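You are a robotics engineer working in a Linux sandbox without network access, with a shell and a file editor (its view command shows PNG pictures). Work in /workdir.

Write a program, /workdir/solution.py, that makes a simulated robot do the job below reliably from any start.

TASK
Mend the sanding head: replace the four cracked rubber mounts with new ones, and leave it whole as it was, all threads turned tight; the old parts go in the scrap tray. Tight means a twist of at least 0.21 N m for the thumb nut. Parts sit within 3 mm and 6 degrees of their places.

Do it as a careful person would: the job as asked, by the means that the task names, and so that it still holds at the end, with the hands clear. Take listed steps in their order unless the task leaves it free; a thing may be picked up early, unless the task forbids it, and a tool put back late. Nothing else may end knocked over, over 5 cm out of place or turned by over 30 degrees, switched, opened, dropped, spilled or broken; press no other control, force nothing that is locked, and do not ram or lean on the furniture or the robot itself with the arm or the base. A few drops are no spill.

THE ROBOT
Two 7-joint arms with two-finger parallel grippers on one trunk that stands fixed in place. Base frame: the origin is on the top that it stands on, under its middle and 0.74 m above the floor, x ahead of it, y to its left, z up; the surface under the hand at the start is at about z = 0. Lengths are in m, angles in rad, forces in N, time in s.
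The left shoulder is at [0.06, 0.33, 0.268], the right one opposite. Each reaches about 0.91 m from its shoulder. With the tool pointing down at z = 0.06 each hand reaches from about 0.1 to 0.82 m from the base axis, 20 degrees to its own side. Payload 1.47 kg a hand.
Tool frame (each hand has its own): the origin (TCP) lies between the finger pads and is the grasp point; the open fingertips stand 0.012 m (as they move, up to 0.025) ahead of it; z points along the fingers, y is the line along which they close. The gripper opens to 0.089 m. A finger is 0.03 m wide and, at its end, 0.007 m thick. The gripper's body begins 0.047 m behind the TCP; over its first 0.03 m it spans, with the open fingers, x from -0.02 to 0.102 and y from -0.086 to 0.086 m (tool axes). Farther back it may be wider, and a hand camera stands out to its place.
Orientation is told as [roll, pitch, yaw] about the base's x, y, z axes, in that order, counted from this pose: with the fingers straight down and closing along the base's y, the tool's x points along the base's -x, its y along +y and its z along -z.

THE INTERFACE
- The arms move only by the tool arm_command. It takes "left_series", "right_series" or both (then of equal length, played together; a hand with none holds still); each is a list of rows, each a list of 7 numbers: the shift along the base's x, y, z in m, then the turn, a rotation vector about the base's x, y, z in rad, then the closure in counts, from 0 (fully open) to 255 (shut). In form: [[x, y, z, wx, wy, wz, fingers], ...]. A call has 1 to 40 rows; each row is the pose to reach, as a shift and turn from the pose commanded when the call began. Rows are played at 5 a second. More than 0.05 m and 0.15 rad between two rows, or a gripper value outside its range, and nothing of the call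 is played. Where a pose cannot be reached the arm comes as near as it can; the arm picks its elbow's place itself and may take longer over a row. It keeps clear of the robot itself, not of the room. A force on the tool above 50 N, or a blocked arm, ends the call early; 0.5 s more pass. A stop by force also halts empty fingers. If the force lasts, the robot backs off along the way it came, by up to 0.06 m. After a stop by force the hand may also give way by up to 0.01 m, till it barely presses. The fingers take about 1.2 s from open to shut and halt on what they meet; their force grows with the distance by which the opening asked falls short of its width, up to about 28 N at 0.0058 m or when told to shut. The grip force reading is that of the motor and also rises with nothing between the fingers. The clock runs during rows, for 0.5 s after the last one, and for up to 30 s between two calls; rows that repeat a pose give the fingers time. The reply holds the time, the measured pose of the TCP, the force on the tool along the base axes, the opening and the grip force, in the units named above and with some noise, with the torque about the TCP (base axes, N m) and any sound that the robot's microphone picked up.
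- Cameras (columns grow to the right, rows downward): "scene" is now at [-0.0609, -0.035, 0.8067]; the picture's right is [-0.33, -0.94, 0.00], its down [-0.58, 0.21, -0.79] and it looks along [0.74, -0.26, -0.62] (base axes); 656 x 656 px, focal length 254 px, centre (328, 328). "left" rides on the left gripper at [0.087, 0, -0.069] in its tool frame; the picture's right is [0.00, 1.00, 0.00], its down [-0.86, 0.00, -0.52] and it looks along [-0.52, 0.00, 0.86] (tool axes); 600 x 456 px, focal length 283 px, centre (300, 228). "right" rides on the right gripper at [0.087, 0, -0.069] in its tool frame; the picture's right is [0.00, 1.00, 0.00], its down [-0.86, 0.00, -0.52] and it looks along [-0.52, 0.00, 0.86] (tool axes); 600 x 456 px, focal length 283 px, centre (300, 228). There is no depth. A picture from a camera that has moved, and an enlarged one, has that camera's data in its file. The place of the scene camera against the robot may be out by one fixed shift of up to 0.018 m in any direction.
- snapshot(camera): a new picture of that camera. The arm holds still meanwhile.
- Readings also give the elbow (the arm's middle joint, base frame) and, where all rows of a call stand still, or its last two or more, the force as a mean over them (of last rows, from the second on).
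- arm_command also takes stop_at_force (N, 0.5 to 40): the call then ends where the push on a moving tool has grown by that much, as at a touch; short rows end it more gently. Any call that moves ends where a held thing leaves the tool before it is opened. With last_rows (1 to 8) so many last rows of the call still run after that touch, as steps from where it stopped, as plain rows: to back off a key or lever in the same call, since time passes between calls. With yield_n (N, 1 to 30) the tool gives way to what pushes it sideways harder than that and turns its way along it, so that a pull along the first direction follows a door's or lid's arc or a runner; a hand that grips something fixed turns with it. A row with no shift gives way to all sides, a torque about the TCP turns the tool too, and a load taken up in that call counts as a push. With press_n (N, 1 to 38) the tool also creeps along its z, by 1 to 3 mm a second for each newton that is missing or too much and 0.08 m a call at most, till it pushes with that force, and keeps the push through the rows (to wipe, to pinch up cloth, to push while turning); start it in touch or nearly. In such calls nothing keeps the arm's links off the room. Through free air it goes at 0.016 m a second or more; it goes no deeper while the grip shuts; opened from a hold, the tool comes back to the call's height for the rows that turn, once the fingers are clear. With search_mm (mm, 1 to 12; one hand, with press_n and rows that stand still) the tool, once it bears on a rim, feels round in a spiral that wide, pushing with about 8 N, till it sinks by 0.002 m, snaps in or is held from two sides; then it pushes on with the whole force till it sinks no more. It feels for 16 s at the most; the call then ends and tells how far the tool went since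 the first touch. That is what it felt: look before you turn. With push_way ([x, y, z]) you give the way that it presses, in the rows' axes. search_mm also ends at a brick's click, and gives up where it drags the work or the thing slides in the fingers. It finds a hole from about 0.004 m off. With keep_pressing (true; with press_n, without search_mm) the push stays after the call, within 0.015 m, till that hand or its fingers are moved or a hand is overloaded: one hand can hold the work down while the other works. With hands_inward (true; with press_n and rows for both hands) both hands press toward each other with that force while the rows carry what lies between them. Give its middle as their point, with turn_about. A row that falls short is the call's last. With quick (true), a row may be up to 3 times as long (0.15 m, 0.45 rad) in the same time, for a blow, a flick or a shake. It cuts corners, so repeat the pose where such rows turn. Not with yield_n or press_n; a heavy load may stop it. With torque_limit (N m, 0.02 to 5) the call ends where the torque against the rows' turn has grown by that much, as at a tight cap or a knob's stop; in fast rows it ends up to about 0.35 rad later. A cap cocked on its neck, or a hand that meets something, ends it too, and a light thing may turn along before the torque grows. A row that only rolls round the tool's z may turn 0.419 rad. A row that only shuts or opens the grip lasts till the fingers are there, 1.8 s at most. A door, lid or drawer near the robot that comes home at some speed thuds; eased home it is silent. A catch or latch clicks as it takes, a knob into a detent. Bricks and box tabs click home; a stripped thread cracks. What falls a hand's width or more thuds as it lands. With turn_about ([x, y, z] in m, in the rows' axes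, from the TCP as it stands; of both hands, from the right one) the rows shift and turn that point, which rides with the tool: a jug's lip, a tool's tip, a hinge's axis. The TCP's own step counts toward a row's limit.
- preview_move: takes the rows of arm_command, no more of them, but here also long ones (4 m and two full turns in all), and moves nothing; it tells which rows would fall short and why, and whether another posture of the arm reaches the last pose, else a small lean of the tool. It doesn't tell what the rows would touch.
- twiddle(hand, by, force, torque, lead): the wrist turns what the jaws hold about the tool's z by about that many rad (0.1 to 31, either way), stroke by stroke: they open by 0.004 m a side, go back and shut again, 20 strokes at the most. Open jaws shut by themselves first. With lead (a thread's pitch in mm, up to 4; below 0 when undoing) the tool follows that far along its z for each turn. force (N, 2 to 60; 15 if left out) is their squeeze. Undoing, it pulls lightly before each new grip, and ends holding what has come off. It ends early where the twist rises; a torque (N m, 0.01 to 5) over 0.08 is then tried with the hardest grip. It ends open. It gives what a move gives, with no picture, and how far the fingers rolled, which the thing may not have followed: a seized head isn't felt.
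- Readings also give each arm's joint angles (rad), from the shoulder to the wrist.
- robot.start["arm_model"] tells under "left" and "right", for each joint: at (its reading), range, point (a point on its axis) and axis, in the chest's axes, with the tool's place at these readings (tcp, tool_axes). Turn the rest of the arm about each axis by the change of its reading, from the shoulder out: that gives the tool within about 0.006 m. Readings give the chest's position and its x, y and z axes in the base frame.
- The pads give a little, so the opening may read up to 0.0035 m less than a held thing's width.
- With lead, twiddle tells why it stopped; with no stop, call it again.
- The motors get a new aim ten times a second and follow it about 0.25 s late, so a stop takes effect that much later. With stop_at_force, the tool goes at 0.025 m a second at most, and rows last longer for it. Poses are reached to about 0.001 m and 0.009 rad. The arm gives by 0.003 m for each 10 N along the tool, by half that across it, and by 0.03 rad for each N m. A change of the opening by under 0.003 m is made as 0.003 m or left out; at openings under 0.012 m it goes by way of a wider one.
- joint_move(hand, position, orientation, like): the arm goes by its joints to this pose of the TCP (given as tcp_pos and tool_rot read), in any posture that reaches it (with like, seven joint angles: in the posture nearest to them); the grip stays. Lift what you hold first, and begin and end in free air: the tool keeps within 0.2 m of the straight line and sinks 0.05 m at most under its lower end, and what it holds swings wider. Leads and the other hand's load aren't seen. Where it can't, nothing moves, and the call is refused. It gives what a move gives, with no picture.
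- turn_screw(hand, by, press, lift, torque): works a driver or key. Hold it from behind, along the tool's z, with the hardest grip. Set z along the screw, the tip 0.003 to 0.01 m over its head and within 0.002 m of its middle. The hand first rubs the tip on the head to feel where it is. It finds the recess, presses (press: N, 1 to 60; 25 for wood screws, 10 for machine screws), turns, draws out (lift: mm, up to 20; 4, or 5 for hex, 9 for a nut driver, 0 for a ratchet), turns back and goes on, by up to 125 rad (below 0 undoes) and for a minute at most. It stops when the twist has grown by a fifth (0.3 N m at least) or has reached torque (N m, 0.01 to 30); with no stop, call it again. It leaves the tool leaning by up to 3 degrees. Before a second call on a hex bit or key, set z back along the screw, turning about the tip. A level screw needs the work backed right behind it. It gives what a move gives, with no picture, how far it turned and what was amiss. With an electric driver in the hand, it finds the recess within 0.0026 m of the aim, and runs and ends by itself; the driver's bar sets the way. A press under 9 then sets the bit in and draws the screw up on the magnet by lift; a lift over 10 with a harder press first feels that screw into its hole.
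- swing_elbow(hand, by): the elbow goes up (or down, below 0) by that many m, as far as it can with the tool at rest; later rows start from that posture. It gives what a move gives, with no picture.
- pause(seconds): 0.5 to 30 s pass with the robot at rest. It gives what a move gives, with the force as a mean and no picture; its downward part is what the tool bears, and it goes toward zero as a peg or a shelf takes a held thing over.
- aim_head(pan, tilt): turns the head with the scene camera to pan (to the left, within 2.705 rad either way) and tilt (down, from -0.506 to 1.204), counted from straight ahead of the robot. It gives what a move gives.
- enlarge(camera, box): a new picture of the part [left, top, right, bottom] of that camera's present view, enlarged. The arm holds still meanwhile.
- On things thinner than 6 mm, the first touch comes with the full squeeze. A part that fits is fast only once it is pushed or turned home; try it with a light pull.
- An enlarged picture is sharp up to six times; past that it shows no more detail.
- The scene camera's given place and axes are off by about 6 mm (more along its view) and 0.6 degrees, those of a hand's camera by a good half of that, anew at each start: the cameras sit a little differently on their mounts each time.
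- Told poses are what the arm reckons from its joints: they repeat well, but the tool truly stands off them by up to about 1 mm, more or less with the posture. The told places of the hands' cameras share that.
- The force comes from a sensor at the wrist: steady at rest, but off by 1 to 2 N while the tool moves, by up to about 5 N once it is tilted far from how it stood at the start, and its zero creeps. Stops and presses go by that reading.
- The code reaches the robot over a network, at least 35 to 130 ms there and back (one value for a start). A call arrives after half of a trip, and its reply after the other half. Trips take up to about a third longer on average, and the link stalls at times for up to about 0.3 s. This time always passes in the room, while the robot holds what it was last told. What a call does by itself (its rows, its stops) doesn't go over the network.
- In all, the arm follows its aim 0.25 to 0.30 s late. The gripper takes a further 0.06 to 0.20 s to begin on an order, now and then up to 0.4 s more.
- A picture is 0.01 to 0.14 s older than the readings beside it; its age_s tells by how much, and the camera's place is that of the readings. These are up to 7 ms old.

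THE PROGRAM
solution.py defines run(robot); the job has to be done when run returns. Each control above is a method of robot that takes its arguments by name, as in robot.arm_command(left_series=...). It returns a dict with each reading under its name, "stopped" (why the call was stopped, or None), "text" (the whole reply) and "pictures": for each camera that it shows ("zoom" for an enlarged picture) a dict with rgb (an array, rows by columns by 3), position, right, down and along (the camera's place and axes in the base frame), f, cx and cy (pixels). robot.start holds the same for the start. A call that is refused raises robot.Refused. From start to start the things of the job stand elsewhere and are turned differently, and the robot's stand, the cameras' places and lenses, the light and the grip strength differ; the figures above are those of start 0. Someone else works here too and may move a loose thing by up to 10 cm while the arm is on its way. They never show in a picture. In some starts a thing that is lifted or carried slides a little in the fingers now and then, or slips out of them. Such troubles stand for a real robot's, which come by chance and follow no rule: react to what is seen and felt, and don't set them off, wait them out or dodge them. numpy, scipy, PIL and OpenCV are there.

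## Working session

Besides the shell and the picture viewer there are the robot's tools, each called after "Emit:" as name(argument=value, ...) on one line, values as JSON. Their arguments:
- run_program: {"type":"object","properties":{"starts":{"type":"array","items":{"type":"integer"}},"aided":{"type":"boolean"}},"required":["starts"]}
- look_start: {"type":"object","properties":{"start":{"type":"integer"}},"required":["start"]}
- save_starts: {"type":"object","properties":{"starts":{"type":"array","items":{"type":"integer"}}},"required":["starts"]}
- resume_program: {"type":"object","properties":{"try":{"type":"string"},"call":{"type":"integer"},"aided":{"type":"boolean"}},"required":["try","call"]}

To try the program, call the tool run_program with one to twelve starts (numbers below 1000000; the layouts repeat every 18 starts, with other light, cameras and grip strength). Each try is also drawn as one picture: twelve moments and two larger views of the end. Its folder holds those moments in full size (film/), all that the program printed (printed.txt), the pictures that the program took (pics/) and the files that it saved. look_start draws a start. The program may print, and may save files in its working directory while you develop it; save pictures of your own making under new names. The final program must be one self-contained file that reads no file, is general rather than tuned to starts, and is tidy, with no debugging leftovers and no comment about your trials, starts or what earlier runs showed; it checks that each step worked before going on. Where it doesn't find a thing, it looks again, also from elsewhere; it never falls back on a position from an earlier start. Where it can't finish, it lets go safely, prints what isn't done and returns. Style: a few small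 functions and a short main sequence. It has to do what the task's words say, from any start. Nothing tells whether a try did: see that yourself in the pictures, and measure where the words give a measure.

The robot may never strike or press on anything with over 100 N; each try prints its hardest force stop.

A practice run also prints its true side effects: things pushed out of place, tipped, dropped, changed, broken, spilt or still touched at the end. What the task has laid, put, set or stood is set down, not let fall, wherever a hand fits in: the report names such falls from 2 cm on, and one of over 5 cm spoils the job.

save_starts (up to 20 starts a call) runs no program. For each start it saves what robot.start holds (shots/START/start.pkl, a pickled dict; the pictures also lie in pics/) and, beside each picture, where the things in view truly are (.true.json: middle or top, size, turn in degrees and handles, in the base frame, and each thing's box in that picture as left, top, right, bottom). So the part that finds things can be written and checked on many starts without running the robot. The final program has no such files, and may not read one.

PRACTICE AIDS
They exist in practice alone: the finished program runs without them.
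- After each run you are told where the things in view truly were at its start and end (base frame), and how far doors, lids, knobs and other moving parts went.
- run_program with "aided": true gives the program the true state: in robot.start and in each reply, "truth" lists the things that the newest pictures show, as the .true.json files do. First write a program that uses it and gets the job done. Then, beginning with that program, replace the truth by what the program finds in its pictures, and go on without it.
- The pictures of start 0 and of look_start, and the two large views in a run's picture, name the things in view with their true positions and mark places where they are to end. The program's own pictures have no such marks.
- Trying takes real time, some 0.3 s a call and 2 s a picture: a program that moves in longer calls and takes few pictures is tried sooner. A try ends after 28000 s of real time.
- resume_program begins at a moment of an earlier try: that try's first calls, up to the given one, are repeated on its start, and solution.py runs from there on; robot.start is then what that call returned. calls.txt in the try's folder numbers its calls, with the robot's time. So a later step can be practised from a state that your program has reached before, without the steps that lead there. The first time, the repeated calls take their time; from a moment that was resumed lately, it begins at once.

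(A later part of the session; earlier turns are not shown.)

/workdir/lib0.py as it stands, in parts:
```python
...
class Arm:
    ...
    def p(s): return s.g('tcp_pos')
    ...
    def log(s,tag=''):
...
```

View /tmp/a.png

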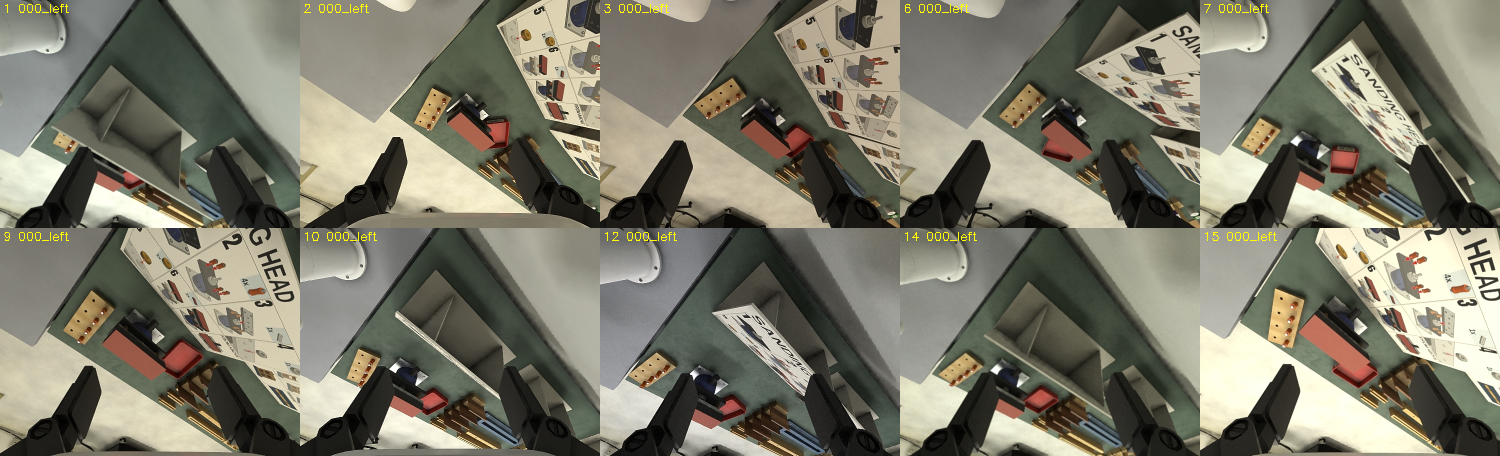

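```bash
cd /workdir; ls; cat lib0.py; cat cal0.py; cat mont.py
```

```text
cal0.py
colstat.py
e1.py
e2.py
e3.py
e4.py
e5.py
e6.py
fk.py
lib0.py
mont.py
ortho.py
pics
runs
shots
solution.py
start0
import numpy as np, cv2
from scipy.spatial.transform import Rotation as Rot
R0=np.diag([-1.,1,-1])
CAM=np.array([0.087,0,-0.069])
np.set_printoptions(precision=4,suppress=True,linewidth=160)
def counts(w): return float(np.clip(255*(1-w/0.089),0,255))
class Arm:
    def __init__(s,robot,side,grip=0):
        s.robot=robot; s.side=side; s.r=robot.start; s.grip=grip
    def g(s,k): return np.array(s.r[s.side+'_'+k])
    @property
    def p(s): return s.g('tcp_pos')
    @property
    def rot(s): return Rot.from_euler('xyz',s.g('tool_rot'))
    def log(s,tag=''):
        extra=[l[:110] for l in s.r['text'].split('\n') if not l.startswith(('time','left_','right_','chest','head pan')) and 'joints allow' not in l]
        print(f"{tag:10s} t={s.r['time']} p={s.p} rot={s.g('tool_rot')} F={s.g('ft_force')} T={s.g('ft_torque')} w={s.g('width')} gf={s.g('grip_force')}",extra)
    def rows(s,rows,tag='',**kw):
        s.r=s.robot.arm_command(**{s.side+'_series':[[float(x) for x in r] for r in rows]},**kw); s.log(tag); return s.r
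    def move(s,p=None,yaw=None,pitch=0,roll=0,step=0.03,tag='move',hold=0,**kw):
        d=np.zeros(3) if p is None else np.array(p)-s.p
        w=np.zeros(3) if yaw is None else (Rot.from_euler('xyz',[roll,pitch,yaw])*s.rot.inv()).as_rotvec()
        n=int(max(1,np.ceil(np.linalg.norm(d)/step),np.ceil(np.linalg.norm(w)/0.14)))
        return s.rows([[*(d*min(k,n)/n),*(w*min(k,n)/n),s.grip] for k in range(1,n+1+hold)],tag,**kw)
    def shift(s,d,step=0.02,tag='shift',**kw):
        return s.move(s.p+np.array(d),step=step,tag=tag,**kw)
    def jaws(s,c,tag='jaws'):
        s.grip=c; return s.rows([[0,0,0,0,0,0,c]],tag)
    def call(s,name,**kw):
        s.r=getattr(s.robot,name)(**kw); s.log(name); return s.r
    def snap(s):
        r=s.robot.snapshot(camera=s.side); s.truth=r.get('truth'); return r['pictures'][s.side]
    def zoom(s,target,half=0.05):
        pic=getattr(s,'_c',None)
        R=s.rot.as_matrix()@R0
        pos=s.p+R@CAM
        right=R@[0,1,0]; down=R@[-0.856,0,-0.517]; along=R@[-0.517,0,0.856]
        d=np.array(target)-pos; z=d@along
        u=300+283*(d@right)/z; v=228+283*(d@down)/z; h=283*half/z
        box=[max(0,u-h*1.316),max(0,v-h),min(600,u+h*1.316),min(456,v+h)]
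        r=s.robot.enlarge(camera=s.side,box=[int(b) for b in box]); s.truth=r.get('truth'); return r['pictures']['zoom']
    def view(s,target,az,el,dist):
        along=np.array([np.cos(az)*np.cos(el),np.sin(az)*np.cos(el),-np.sin(el)])
        pitch=-(np.radians(58.8)-el)
        R=Rot.from_euler('xyz',[0,pitch,az]).as_matrix()@R0
        s.move(np.array(target)-along*dist-R@CAM,az,pitch,tag='view')
    def show(s,keys=('pad','nut','washer','mount')):
        print('   TRUTH','; '.join(f"{t['name'][:9]} {t['centre']} y{t['yaw']} t{t['tilt']}" for t in s.truth or [] if 'centre' in t and 'walnut' not in t['name'] and any(k in t['name'] for k in keys)))
import pickle,cv2,numpy as np,sys
from scipy.spatial.transform import Rotation as Rot
from scipy.optimize import least_squares
from scipy.ndimage import map_coordinates
np.set_printoptions(precision=2,suppress=True,linewidth=200)
def proj(pic,P,c):
    A=np.array([pic['right'],pic['down'],pic['along']])
    d=Rot.from_rotvec(c[3:6]).apply((P-pic['position'])@A.T-c[:3])
    xy=d[:,:2]/d[:,2:]
    xy=xy*(1+c[6]+c[7]*(xy**2).sum(1,keepdims=True))
    return xy*pic['f']+[pic['cx']+c[8],pic['cy']+c[9]]
def rect(x):
    L,W=0.087+x[4],0.029+x[5]
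    t=np.linspace(-.9,.9,30);s=np.linspace(-.8,.8,12)
    P=np.vstack([np.c_[t*L,0*t+W],np.c_[t*L,0*t-W],np.c_[0*s+L,s*W],np.c_[0*s-L,s*W]])
    T=np.vstack([[[1,0]]*60,[[0,1]]*24])
    R=Rot.from_euler('z',x[3]).as_matrix()
    return np.c_[P,0*P[:,0]]@R.T+x[:3],np.c_[T,0*T[:,0]]@R.T
def measure(pic,P,T,c,k):
    a=proj(pic,P,c);b=proj(pic,P+T*1e-3,c);t=(b-a)/np.linalg.norm(b-a,axis=1,keepdims=True);n=t[:,::-1]*[1,-1]
    s=np.arange(-k,k+.01,.25)
    g=a[:,None,None]+s[None,:,None,None]*n[:,None,None]+np.arange(-2,3)[None,None,:,None]*t[:,None,None]-0.5
    im=cv2.GaussianBlur(pic['rgb'].astype('f4'),(0,0),0.7); im=im[...,0]-im[...,1]
    pr=map_coordinates(im,[g[...,1],g[...,0]],order=3,mode='nearest').mean(2)
    d=np.abs(np.gradient(pr,axis=1)); j=d[:,1:-1].argmax(1)+1; i=np.arange(len(j))
    off=s[j]+.25*0.5*(d[i,j-1]-d[i,j+1])/(d[i,j-1]-2*d[i,j]+d[i,j+1]-1e-9)
    ok=(d[i,j]>2)&(a>5).all(1)&(a<[595,451]).all(1)
    return a+off[:,None]*n,n,ok
for s in (0,4,5,8,1,3,7):
    D=pickle.load(open(f'runs/008_start{s}/survey.pkl','rb')); H,Y=D['H'],D['Y']
    pics=[d['pic'] for d in D['data'][1 if s!=7 and s!=3 else 2:]]
    for name,free in (('pose',[0,1,2,3,4,5,10,11,12,13]),('+f',[0,1,2,3,4,5,6,10,11,12,13]),('+fk',[0,1,2,3,4,5,6,7,10,11,12,13]),('all',list(range(16)))):
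        x=np.r_[np.zeros(10),H[:2],0.141,Y,0,0]
        for k in (14,8,3,2):
            P,T=rect(x[10:]); M=[measure(p,P,T,x,k) for p in pics]
            def res(y,split=False):
                z=x.copy();z[free]=y;P,T=rect(z[10:])
                r=[((proj(p,P,z)-m)*n).sum(1)[ok] for p,(m,n,ok) in zip(pics,M)]
                return r if split else np.concatenate(r)
            x[free]=least_squares(res,x[free],loss='soft_l1',f_scale=0.3,x_scale='jac').x
        print(s,name,'t',x[:3]*1e3,'r',np.degrees(x[3:6]),'f,k%',x[6:8]*100,x[8:10],'pad',(x[10:13]-[*H[:2],.141])*1e3,round(np.degrees(x[13]-Y),2),x[14:]*1e3,'res',np.array([np.median(np.abs(r)) for r in res(x[free],True)]))
import sys,cv2,numpy as np,os
out=sys.argv[1]; n=int(sys.argv[2]); sc=float(sys.argv[3]); fs=sys.argv[4:]
ims=[]
for f in fs:
    i=cv2.imread(f)
    i=cv2.resize(i,None,fx=sc,fy=sc,interpolation=cv2.INTER_AREA if sc<1 else cv2.INTER_CUBIC)
    p=f.split('/')
    cv2.putText(i,(p[-3] if len(p)>2 else '')+' '+p[-1][:-4],(3,12),0,0.4,(0,255,255),1)
    ims.append(i)
H=max(i.shape[0] for i in ims);W=max(i.shape[1] for i in ims)
rows=(len(ims)+n-1)//n
M=np.zeros((rows*H,n*W,3),np.uint8)
for k,i in enumerate(ims): M[k//n*H:k//n*H+i.shape[0],k%n*W:k%n*W+i.shape[1]]=i
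cv2.imwrite(out,M)
```

```bash
cd /workdir; cat fk.py; cat e5.py; cat shots/0/pics/*right*.true.json | head -c 5000; ls runs runs/007_start0 runs/007_start0/pics
```

```text
import pickle, numpy as np
from scipy.spatial.transform import Rotation as Rot
np.set_printoptions(precision=3,suppress=True,linewidth=200)
AM=pickle.load(open('/workdir/shots/0/start.pkl','rb'))['arm_model']
def fk(side,q):
    m=AM[side]; P=np.array(m['point']+[m['tcp']]); A=np.array(m['axis']+[[0,0,1]],float)
    for i in range(7):
        R=Rot.from_rotvec(A[i]/np.linalg.norm(A[i])*(q[i]-m['at'][i]))
        P[i+1:]=P[i]+R.apply(P[i+1:]-P[i]); A[i+1:]=R.apply(A[i+1:])
    P=P+[0,0,0.268]
    corner=P[4]+A[4]*((P[3]-P[4])@A[4])
    return P,A,corner
def uvz(p,Y): return np.array([p[0]*np.cos(Y)+p[1]*np.sin(Y),-p[0]*np.sin(Y)+p[1]*np.cos(Y),p[2]])
if __name__=='__main__':
  Y=np.pi/4
  for tag,q in [('hit',[-1.225,-0.567,0.522,2.089,0.267,1.555]),('hit',[-0.878,-0.822,0.346,2.079,0.255,1.845]),('hit',[-0.984,-0.813,0.424,2.135,0.304,1.766]),('hit',[-0.888,-0.621,0.475,2.086,0.26,1.63]),('hit',[-0.773,-0.698,0.41,2.229,0.239,1.536]),('hit',[-1.29,-0.654,0.316,2.187,0.182,1.581]),
   ('start',[-1.84,-0.68,0.38,2.18,0.24,1.6]),('start',[-0.95,-0.87,0.35,2.08,0.28,1.89]),('start',[-1.08,-0.97,0.38,2.2,0.33,1.87]),
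   ('ok',[-1.223,-0.103,1.023,1.805,0.086,1.389]),('ok',[-1.112,0.005,1.147,1.976,-0.009,1.166]),('ok',[-1.112,-0.122,0.846,2.213,0.108,1.009]),('ok',[-1.534,-0.241,1.23,2.201,0.264,1.038]),('ok',[-0.663,-0.178,0.375,2.108,0.11,1.162]),('ok',[-0.597,-0.04,0.33,2.258,0.079,0.923])]:
    P,A,c=fk('left',q+[0]); print(tag,'elbow',uvz(P[3],Y),'corner',uvz(c,Y),'wrist',uvz(P[4],Y),'tcp',uvz(P[7],Y),'j4axis',uvz(A[3],Y))
import pickle
def run(robot):
    pad=[t for t in robot.start['truth'] if t['name']=='sanding pad'][0]
    H=np.array(pad['centre'])*[1,1,0]; Y=np.radians(pad['yaw'])
    side='left' if H[1]>0 else 'right'
    a=Arm(robot,side)
    U=np.array([np.cos(Y),np.sin(Y),0]);V=np.array([-np.sin(Y),np.cos(Y),0]);Z=np.array([0,0,1.])
    data=[]
    def shot():
        r=robot.snapshot(camera=side)
        data.append(dict(pic=r['pictures'][side],p=a.p,rot=a.g('tool_rot'),q=a.g('joint angles'),truth=r['truth'],keys=list(r)))
        print(a.g('joint angles'))
    def turn(p,yaw):
        cur=a.g('tool_rot')[2]
        sh=np.array([0.06,0.33 if side=='left' else -0.33])
        def un(y,p):
            d=np.arctan2(*(p[:2]-sh)[::-1]); return d+(y-d)%(2*np.pi)
        dy=un(yaw,p)-un(cur,a.p); d=p-a.p
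        n=int(max(np.ceil(abs(dy)/0.14),np.ceil(np.linalg.norm(d)/0.04),1))
        a.rows([[*(d*k/n),0,0,dy*k/n,0] for k in range(1,n+1)])
    turn(H-0.05*V+0.36*Z,Y+np.pi/2); shot()
    turn(H-0.05*V+0.33*Z,Y+np.pi); shot()
    turn(H-0.12*V-0.05*U+0.25*Z,Y+np.pi); shot()
    for yaw,z in ((0.5,0.2),(1,0.2),(1.5,0.2),(1,0.27),(0.75,0.17)):
        turn(H+z*Z,Y+np.pi*yaw); shot()
    pickle.dump(dict(H=H,Y=Y,side=side,data=data),open('survey.pkl','wb'))
{"time_s": 0.0, "things": [{"name": "new rubber mount", "centre": [0.39, -0.343, 0.028], "size": [0.016, 0.016, 0.036], "yaw": -35.0, "tilt": 0, "foot_top_z": [0.01, 0.046], "box": [428, 142, 447, 159]}, {"name": "new rubber mount", "centre": [0.416, -0.307, 0.028], "size": [0.016, 0.016, 0.036], "yaw": -35.0, "tilt": 0, "foot_top_z": [0.01, 0.046], "box": [449, 161, 470, 178]}, {"name": "new rubber mount", "centre": [0.442, -0.27, 0.028], "size": [0.016, 0.016, 0.036], "yaw": -35.0, "tilt": 0, "foot_top_z": [0.01, 0.046], "box": [470, 179, 491, 196]}, {"name": "new rubber mount", "centre": [0.469, -0.233, 0.028], "size": [0.016, 0.016, 0.036], "yaw": -35.0, "tilt": 0, "foot_top_z": [0.01, 0.046], "box": [489, 196, 510, 212]}, {"name": "pad plate", "centre": [0.506, -0.414, 0.109], "size": [0.17, 0.058, 0.01], "yaw": -45.0, "tilt": 0, "foot_top_z": [0.104, 0.114], "box": [321, 199, 434, 283]}, {"name": "sanding pad", "centre": [0.506, -0.414, 0.124], "size": [0.174, 0.058, 0.034], "yaw": -45.0, "tilt": 0, "foot_top_z": [0.107, 0.141], "box": [320, 202, 473, 321]}, {"name": "cracked rubber mount", "centre": [0.449, -0.383, 0.092], "size": [0.016, 0.016, 0.036], "yaw": -45.0, "tilt": 0, "foot_top_z": [0.074, 0.11], "box": [405, 202, 419, 214]}, {"name": "cracked rubber mount", "centre": [0.474, -0.357, 0.092], "size": [0.016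, 0.016, 0.036], "yaw": -45.0, "tilt": 0, "foot_top_z": [0.074, 0.11]}, {"name": "cracked rubber mount", "centre": [0.537, -0.47, 0.092], "size": [0.016, 0.016, 0.036], "yaw": -45.0, "tilt": 0, "foot_top_z": [0.074, 0.11], "box": [332, 258, 343, 269]}, {"name": "scrap tray", "top": [0.667, -0.493, 0.004], "size": [0.104, 0.134], "yaw": 127.0}, {"name": "spares block", "centre": [0.413, -0.277, 0.008], "size": [0.08, 0.176, 0.016], "yaw": -35.0, "tilt": 0, "foot_top_z": [0.0, 0.016], "box": [408, 97, 539, 216]}, {"name": "leaflet", "centre": [0.743, -0.223, 0.133], "size": [0.42, 0.193, 0.265], "yaw": -38.0, "tilt": 0, "foot_top_z": [0.0, 0.265], "box": [343, 225, 600, 456]}, {"name": "scrap tray", "centre": [0.667, -0.493, 0.015], "size": [0.11, 0.14, 0.03], "yaw": 127.0, "tilt": 0, "foot_top_z": [0.0, 0.03], "box": [271, 256, 346, 333]}]}runs:
002_start0
003_start0
004_start0
005_start0
006_start0
007_start0
008_start0
008_start1
008_start2
008_start3
008_start4
008_start5
008_start6
008_start7
008_start8
009_start0

runs/007_start0:
calls.txt
film
film.png
pics
printed.txt
solution.py

runs/007_start0/pics:
118_right.json
118_right.png
124_right.json
124_right.png
130_right.json
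130_right.png
132_right.json
132_right.png
133_zoom.json
133_zoom.png
139_zoom.json
139_zoom.png
145_zoom.json
145_zoom.png
```

```bash
cd /workdir; ls runs/004_start0/pics runs/005_start0/pics runs/006_start0/pics | tr '\n' ' '; python3 mont.py /tmp/m.png 4 0.6 runs/004_start0/pics/*.png runs/007_start0/pics/*.png
```

```text
runs/004_start0/pics: 000_left.json 000_left.png 000_right.json 000_right.png 000_scene.json 000_scene.png 002_right.json 002_right.png 004_right.json 004_right.png 018_right.json 018_right.png 029_right.json 029_right.png 030_zoom.json 030_zoom.png 034_zoom.json 034_zoom.png 038_right.json 038_right.png 041_right.json 041_right.png 042_zoom.json 042_zoom.png 044_right.json 044_right.png 045_zoom.json 045_zoom.png  runs/005_start0/pics: 071_zoom.json 071_zoom.png 074_zoom.json 074_zoom.png  runs/006_start0/pics: 079_zoom.json 079_zoom.png 082_zoom.json 082_zoom.png 085_zoom.json 085_zoom.png 091_zoom.json 091_zoom.png 095_zoom.json 095_zoom.png 100_zoom.json 100_zoom.png 102_zoom.json 102_zoom.png 109_zoom.json 109_zoom.png 112_right.json 112_right.png 
```

View /tmp/m.png

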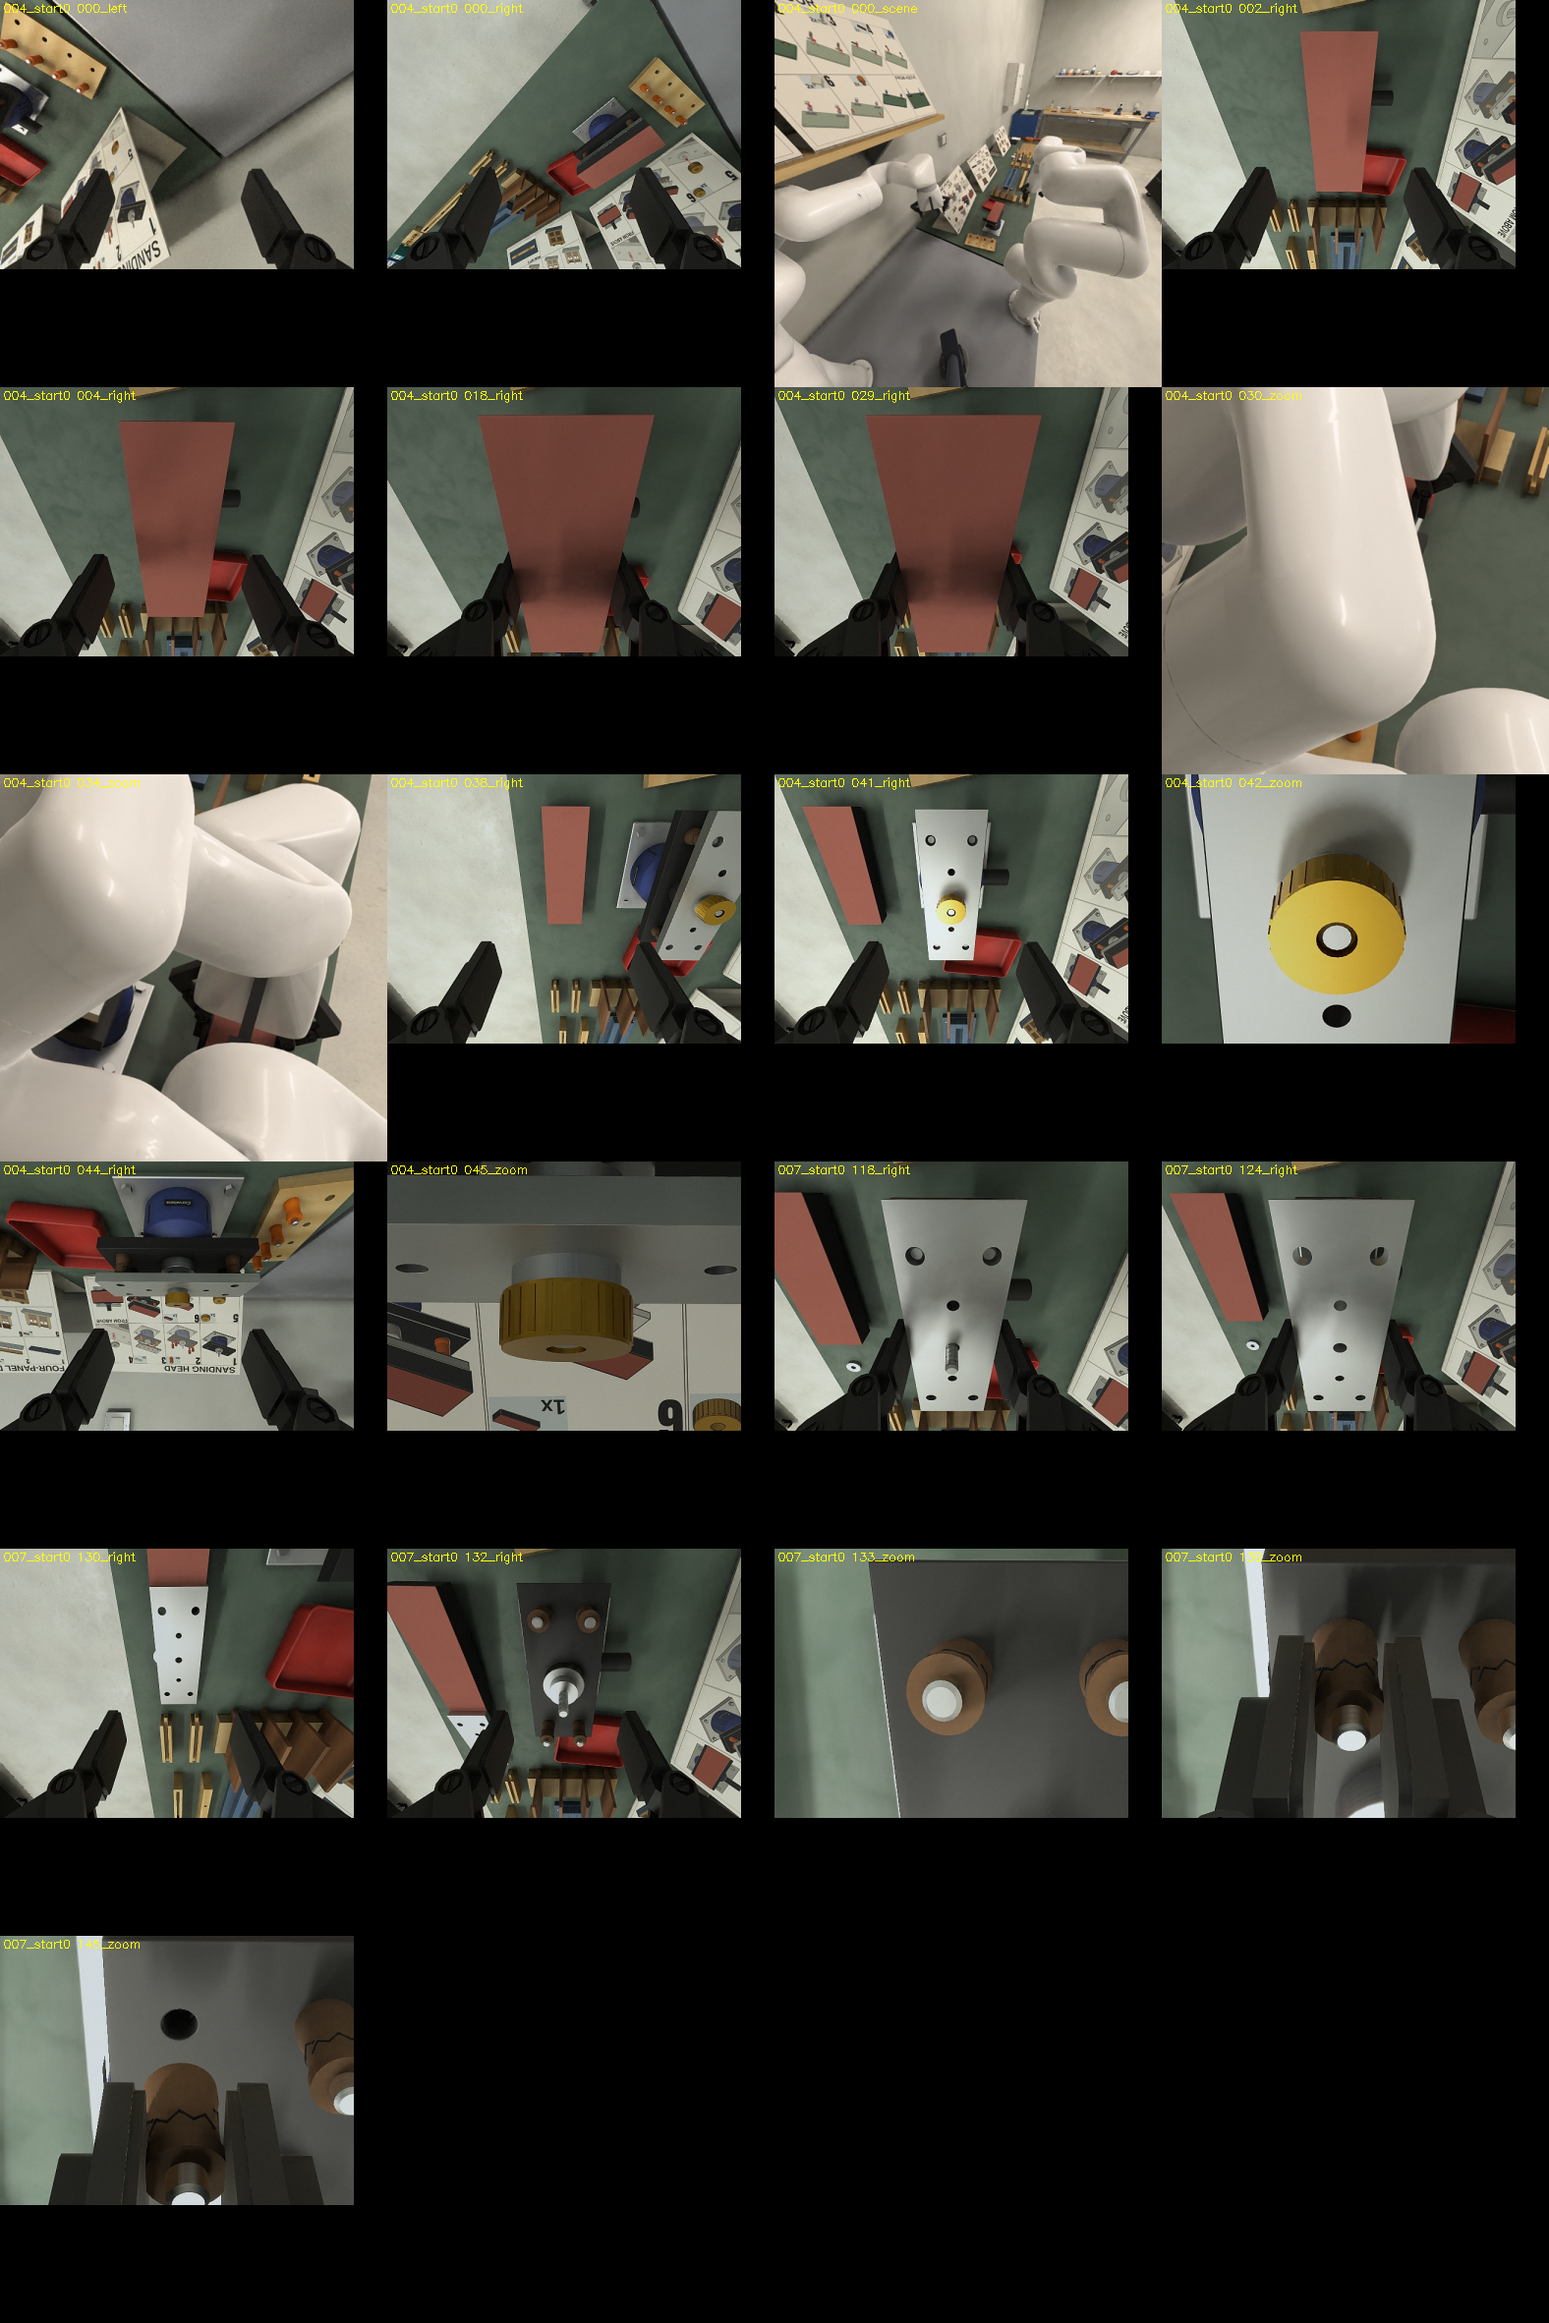

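```bash
cd /workdir; cat > /tmp/st.py <<'E'
import pickle,json,glob,numpy as np
np.set_printoptions(precision=2,suppress=True,linewidth=200)
for s in range(18):
    S=pickle.load(open(f'shots/{s}/start.pkl','rb'))
    T={}
    for f in glob.glob(f'shots/{s}/pics/*.true.json'):
        for t in json.load(open(f))['things']:
            if 'centre' in t: T.setdefault(t['name'],t)
    side='left' if S['head pan, tilt'][0]>0 else 'right'
    Y=np.radians(45 if side=='left' else -45)
    H=np.array(T['sanding pad']['centre']) if 'sanding pad' in T else np.array([0.484,0.435,0])
    def uv(p):
        d=np.array(p)[:2]-H[:2]; return np.array([d[0]*np.cos(Y)+d[1]*np.sin(Y),-d[0]*np.sin(Y)+d[1]*np.cos(Y),p[2]])
    o='right' if side=='left' else 'left'
    print(s,side[0],uv(S[side+'_tcp_pos']),'q7',round(S[side+'_joint angles'][6],1),'idle',np.array(S[o+'_tcp_pos']),*[f"{k[:5]} {uv(T[k]['centre'])[:2]} {T[k]['yaw']-np.degrees(Y):.0f}" for k in ('leaflet','scrap tray','spares block') if k in T])
print([k for k in S])
E
python3 /tmp/st.py; python3 mont.py /tmp/m.png 4 0.55 shots/{1,10,14,7}/pics/*left.png shots/{1,10,14,7}/pics/*right.png shots/{1,10,14,7}/pics/*scene.png
```

```text
0 r [-0.02 -0.17  0.33] q7 2.4 idle [ 0.46 -0.04  0.3 ] leafl [0.03 0.3 ] 7 scrap [0.17 0.06] 172 spare [-0.16  0.03] 10
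1 l [-0.11  0.36  0.37] q7 1.6 idle [0.32 0.03 0.37] leafl [0.02 0.18] 1
2 l [-0.19  0.1   0.43] q7 2.5 idle [0.32 0.03 0.42] leafl [-0.33  0.36] 0
3 l [-0.19  0.11  0.4 ] q7 2.4 idle [0.32 0.02 0.42] leafl [0.02 0.28] -7 spare [-0.17 -0.06] -11
4 r [-0.05 -0.08  0.36] q7 2.7 idle [ 0.54 -0.01  0.3 ] leafl [0.03 0.32] -4 scrap [ 0.18 -0.03] 5 spare [-0.18 -0.1 ] -2
5 r [-0.08 -0.11  0.38] q7 2.5 idle [ 0.39 -0.01  0.36] leafl [-0.33  0.36] 0 spare [-0.15 -0.03] 5
6 l [-0.19  0.11  0.4 ] q7 2.4 idle [0.46 0.05 0.34] leafl [0.07 0.29] 14 spare [-0.15 -0.07] 1
7 l [-0.11  0.36  0.37] q7 1.7 idle [0.32 0.06 0.41] leafl [0.04 0.34] -5
8 r [-0.09 -0.13  0.33] q7 2.5 idle [ 0.46 -0.05  0.3 ] leafl [0.   0.22] -3 scrap [ 0.02 -0.14] -79 spare [-0.15 -0.04] 9
9 l [-0.07  0.13  0.36] q7 2.4 idle [0.32 0.06 0.39] leafl [0.02 0.23] -3 scrap [0.18 0.03] 9 spare [-0.15 -0.08] 1
10 l [-0.11  0.36  0.37] q7 1.6 idle [0.32 0.06 0.39] leafl [0.03 0.27] 0
11 r [-0.   -0.16  0.42] q7 2.5 idle [ 0.39 -0.06  0.3 ] leafl [0.01 0.25] -1 spare [-0.19  0.02] 0
12 l [-0.11  0.36  0.33] q7 1.6 idle [0.46 0.01 0.33] leafl [0.06 0.33] -3 spare [-0.18 -0.09] -9
13 r [-0.06 -0.14  0.37] q7 2.5 idle [ 0.39 -0.03  0.3 ] leafl [0.03 0.27] -11 scrap [ 0.15 -0.01] 159 spare [-0.15  0.01] -5
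14 l [-0.11  0.36  0.37] q7 1.6 idle [0.32 0.04 0.37] leafl [0.04 0.25] 3 spare [-0.15 -0.1 ] -9
15 l [-0.05  0.1   0.35] q7 2.4 idle [0.31 0.06 0.41] leafl [0.03 0.19] -4 scrap [ 0.16 -0.09] -87 spare [-0.13 -0.11] 22
16 r [-0.11 -0.12  0.42] q7 2.5 idle [ 0.39 -0.06  0.3 ] leafl [0.01 0.26] 6 spare [-0.16  0.03] -20
17 r [-0.12 -0.11  0.35] q7 2.5 idle [ 0.53 -0.02  0.3 ] leafl [0.05 0.27] 11 scrap [ 0.16 -0.07] 74 spare [-0.16 -0.05] 16
['stopped', 'text', 'time', 'left_tcp_pos', 'left_tool_rot', 'left_ft_force', 'left_ft_torque', 'left_width', 'left_grip_force', 'left_joint angles', 'left_elbow', 'right_tcp_pos', 'right_tool_rot', 'right_ft_force', 'right_ft_torque', 'right_width', 'right_grip_force', 'right_joint angles', 'right_elbow', 'chest position', 'chest axes', 'head pan, tilt', 'pictures', 'arm_model']
```

View /tmp/m.png

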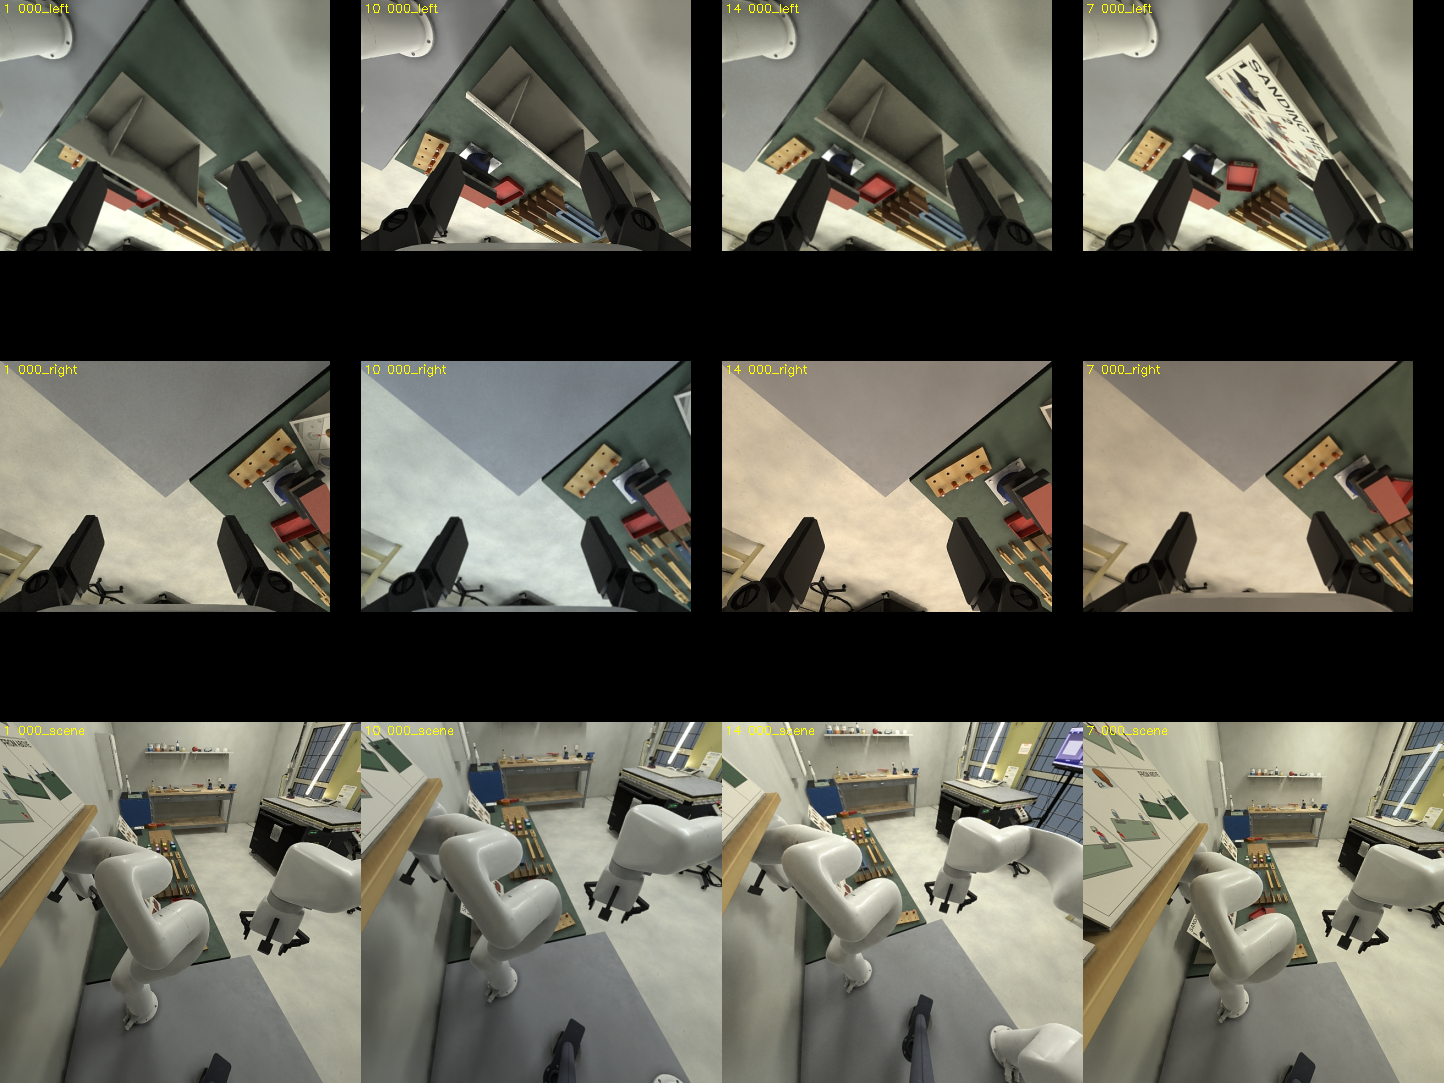

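```bash
cd /workdir; cat > /tmp/wb.py <<'E'
import pickle,json,glob,numpy as np,cv2
np.set_printoptions(precision=2,suppress=True,linewidth=200)
def chroma(rgb):
    l=np.log(cv2.GaussianBlur(rgb.astype('f4'),(0,0),1.0)+4)
    return l[...,[0,2]]-l[...,1:2], l[...,1]
for s in range(18):
    S=pickle.load(open(f'shots/{s}/start.pkl','rb'))
    o=[]
    for c in ('left','right','scene'):
        ab,l=chroma(S['pictures'][c]['rgb'])
        m=(ab.sum(2)<-0.2)&(np.abs(ab[...,0]-ab[...,1])<0.4)&(l>np.log(35))
        o.append(f"{c} {m.mean():.2f} {np.median(ab[m],0)} L{np.exp(np.median(l[m])):.0f} iqr {np.subtract(*np.percentile(ab[m],[75,25],axis=0))}")
    print(s,*o,sep=' | ')
E
python3 /tmp/wb.py
```

```text
0 | left 0.15 [-0.09 -0.18] L92 iqr [0.03 0.03] | right 0.27 [-0.16 -0.16] L92 iqr [0.02 0.01] | scene 0.03 [-0.07 -0.18] L97 iqr [0.05 0.02]
1 | left 0.23 [-0.15 -0.16] L76 iqr [0.02 0.02] | right 0.10 [-0.11 -0.18] L91 iqr [0.03 0.02] | scene 0.04 [-0.12 -0.19] L82 iqr [0.06 0.07]
2 | left 0.20 [-0.08 -0.23] L101 iqr [0.02 0.01] | right 0.15 [-0.09 -0.24] L94 iqr [0.03 0.02] | scene 0.04 [-0.05 -0.23] L110 iqr [0.06 0.04]
3 | left 0.16 [-0.05 -0.21] L80 iqr [0.02 0.02] | right 0.13 [-0.07 -0.21] L86 iqr [0.02 0.02] | scene 0.02 [-0.05 -0.22] L82 iqr [0.08 0.08]
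4 | left 0.20 [-0.08 -0.18] L91 iqr [0.02 0.02] | right 0.28 [-0.1  -0.18] L96 iqr [0.02 0.02] | scene 0.03 [-0.07 -0.2 ] L76 iqr [0.02 0.02]
5 | left 0.13 [-0.09 -0.19] L93 iqr [0.02 0.03] | right 0.21 [-0.09 -0.19] L101 iqr [0.02 0.02] | scene 0.04 [-0.1  -0.19] L88 iqr [0.03 0.04]
6 | left 0.19 [-0.1  -0.19] L84 iqr [0.02 0.02] | right 0.13 [-0.1 -0.2] L78 iqr [0.02 0.02] | scene 0.02 [-0.09 -0.21] L83 iqr [0.1  0.09]
7 | left 0.22 [-0.1 -0.2] L99 iqr [0.03 0.02] | right 0.14 [-0.04 -0.24] L84 iqr [0.02 0.02] | scene 0.05 [-0.07 -0.23] L114 iqr [0.06 0.03]
8 | left 0.13 [-0.1 -0.2] L78 iqr [0.03 0.03] | right 0.19 [-0.1  -0.21] L101 iqr [0.03 0.02] | scene 0.02 [-0.1  -0.22] L76 iqr [0.12 0.04]
9 | left 0.16 [-0.09 -0.2 ] L87 iqr [0.03 0.02] | right 0.12 [-0.05 -0.23] L78 iqr [0.02 0.02] | scene 0.04 [-0.06 -0.22] L124 iqr [0.03 0.02]
10 | left 0.22 [-0.11 -0.16] L77 iqr [0.02 0.02] | right 0.15 [-0.18 -0.09] L88 iqr [0.03 0.02] | scene 0.04 [-0.13 -0.16] L86 iqr [0.08 0.08]
11 | left 0.15 [-0.1  -0.19] L93 iqr [0.02 0.03] | right 0.20 [-0.14 -0.14] L105 iqr [0.02 0.01] | scene 0.04 [-0.13 -0.19] L84 iqr [0.05 0.04]
12 | left 0.17 [-0.12 -0.11] L80 iqr [0.02 0.02] | right 0.12 [-0.11 -0.17] L78 iqr [0.02 0.01] | scene 0.04 [-0.11 -0.19] L97 iqr [0.09 0.08]
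13 | left 0.16 [-0.08 -0.23] L90 iqr [0.03 0.02] | right 0.23 [-0.09 -0.24] L91 iqr [0.02 0.02] | scene 0.04 [-0.08 -0.26] L81 iqr [0.06 0.04]
14 | left 0.23 [-0.12 -0.2 ] L72 iqr [0.03 0.03] | right 0.12 [-0.04 -0.23] L91 iqr [0.02 0.02] | scene 0.03 [-0.11 -0.19] L98 iqr [0.09 0.08]
15 | left 0.16 [-0.1  -0.19] L118 iqr [0.02 0.02] | right 0.10 [-0.07 -0.22] L79 iqr [0.03 0.02] | scene 0.02 [-0.05 -0.24] L78 iqr [0.06 0.08]
16 | left 0.16 [-0.04 -0.25] L106 iqr [0.02 0.02] | right 0.18 [-0.07 -0.23] L113 iqr [0.02 0.02] | scene 0.03 [-0.11 -0.22] L94 iqr [0.06 0.04]
17 | left 0.18 [-0.07 -0.16] L96 iqr [0.02 0.03] | right 0.22 [-0.13 -0.13] L113 iqr [0.02 0.02] | scene 0.03 [-0.07 -0.19] L98 iqr [0.03 0.06]
```

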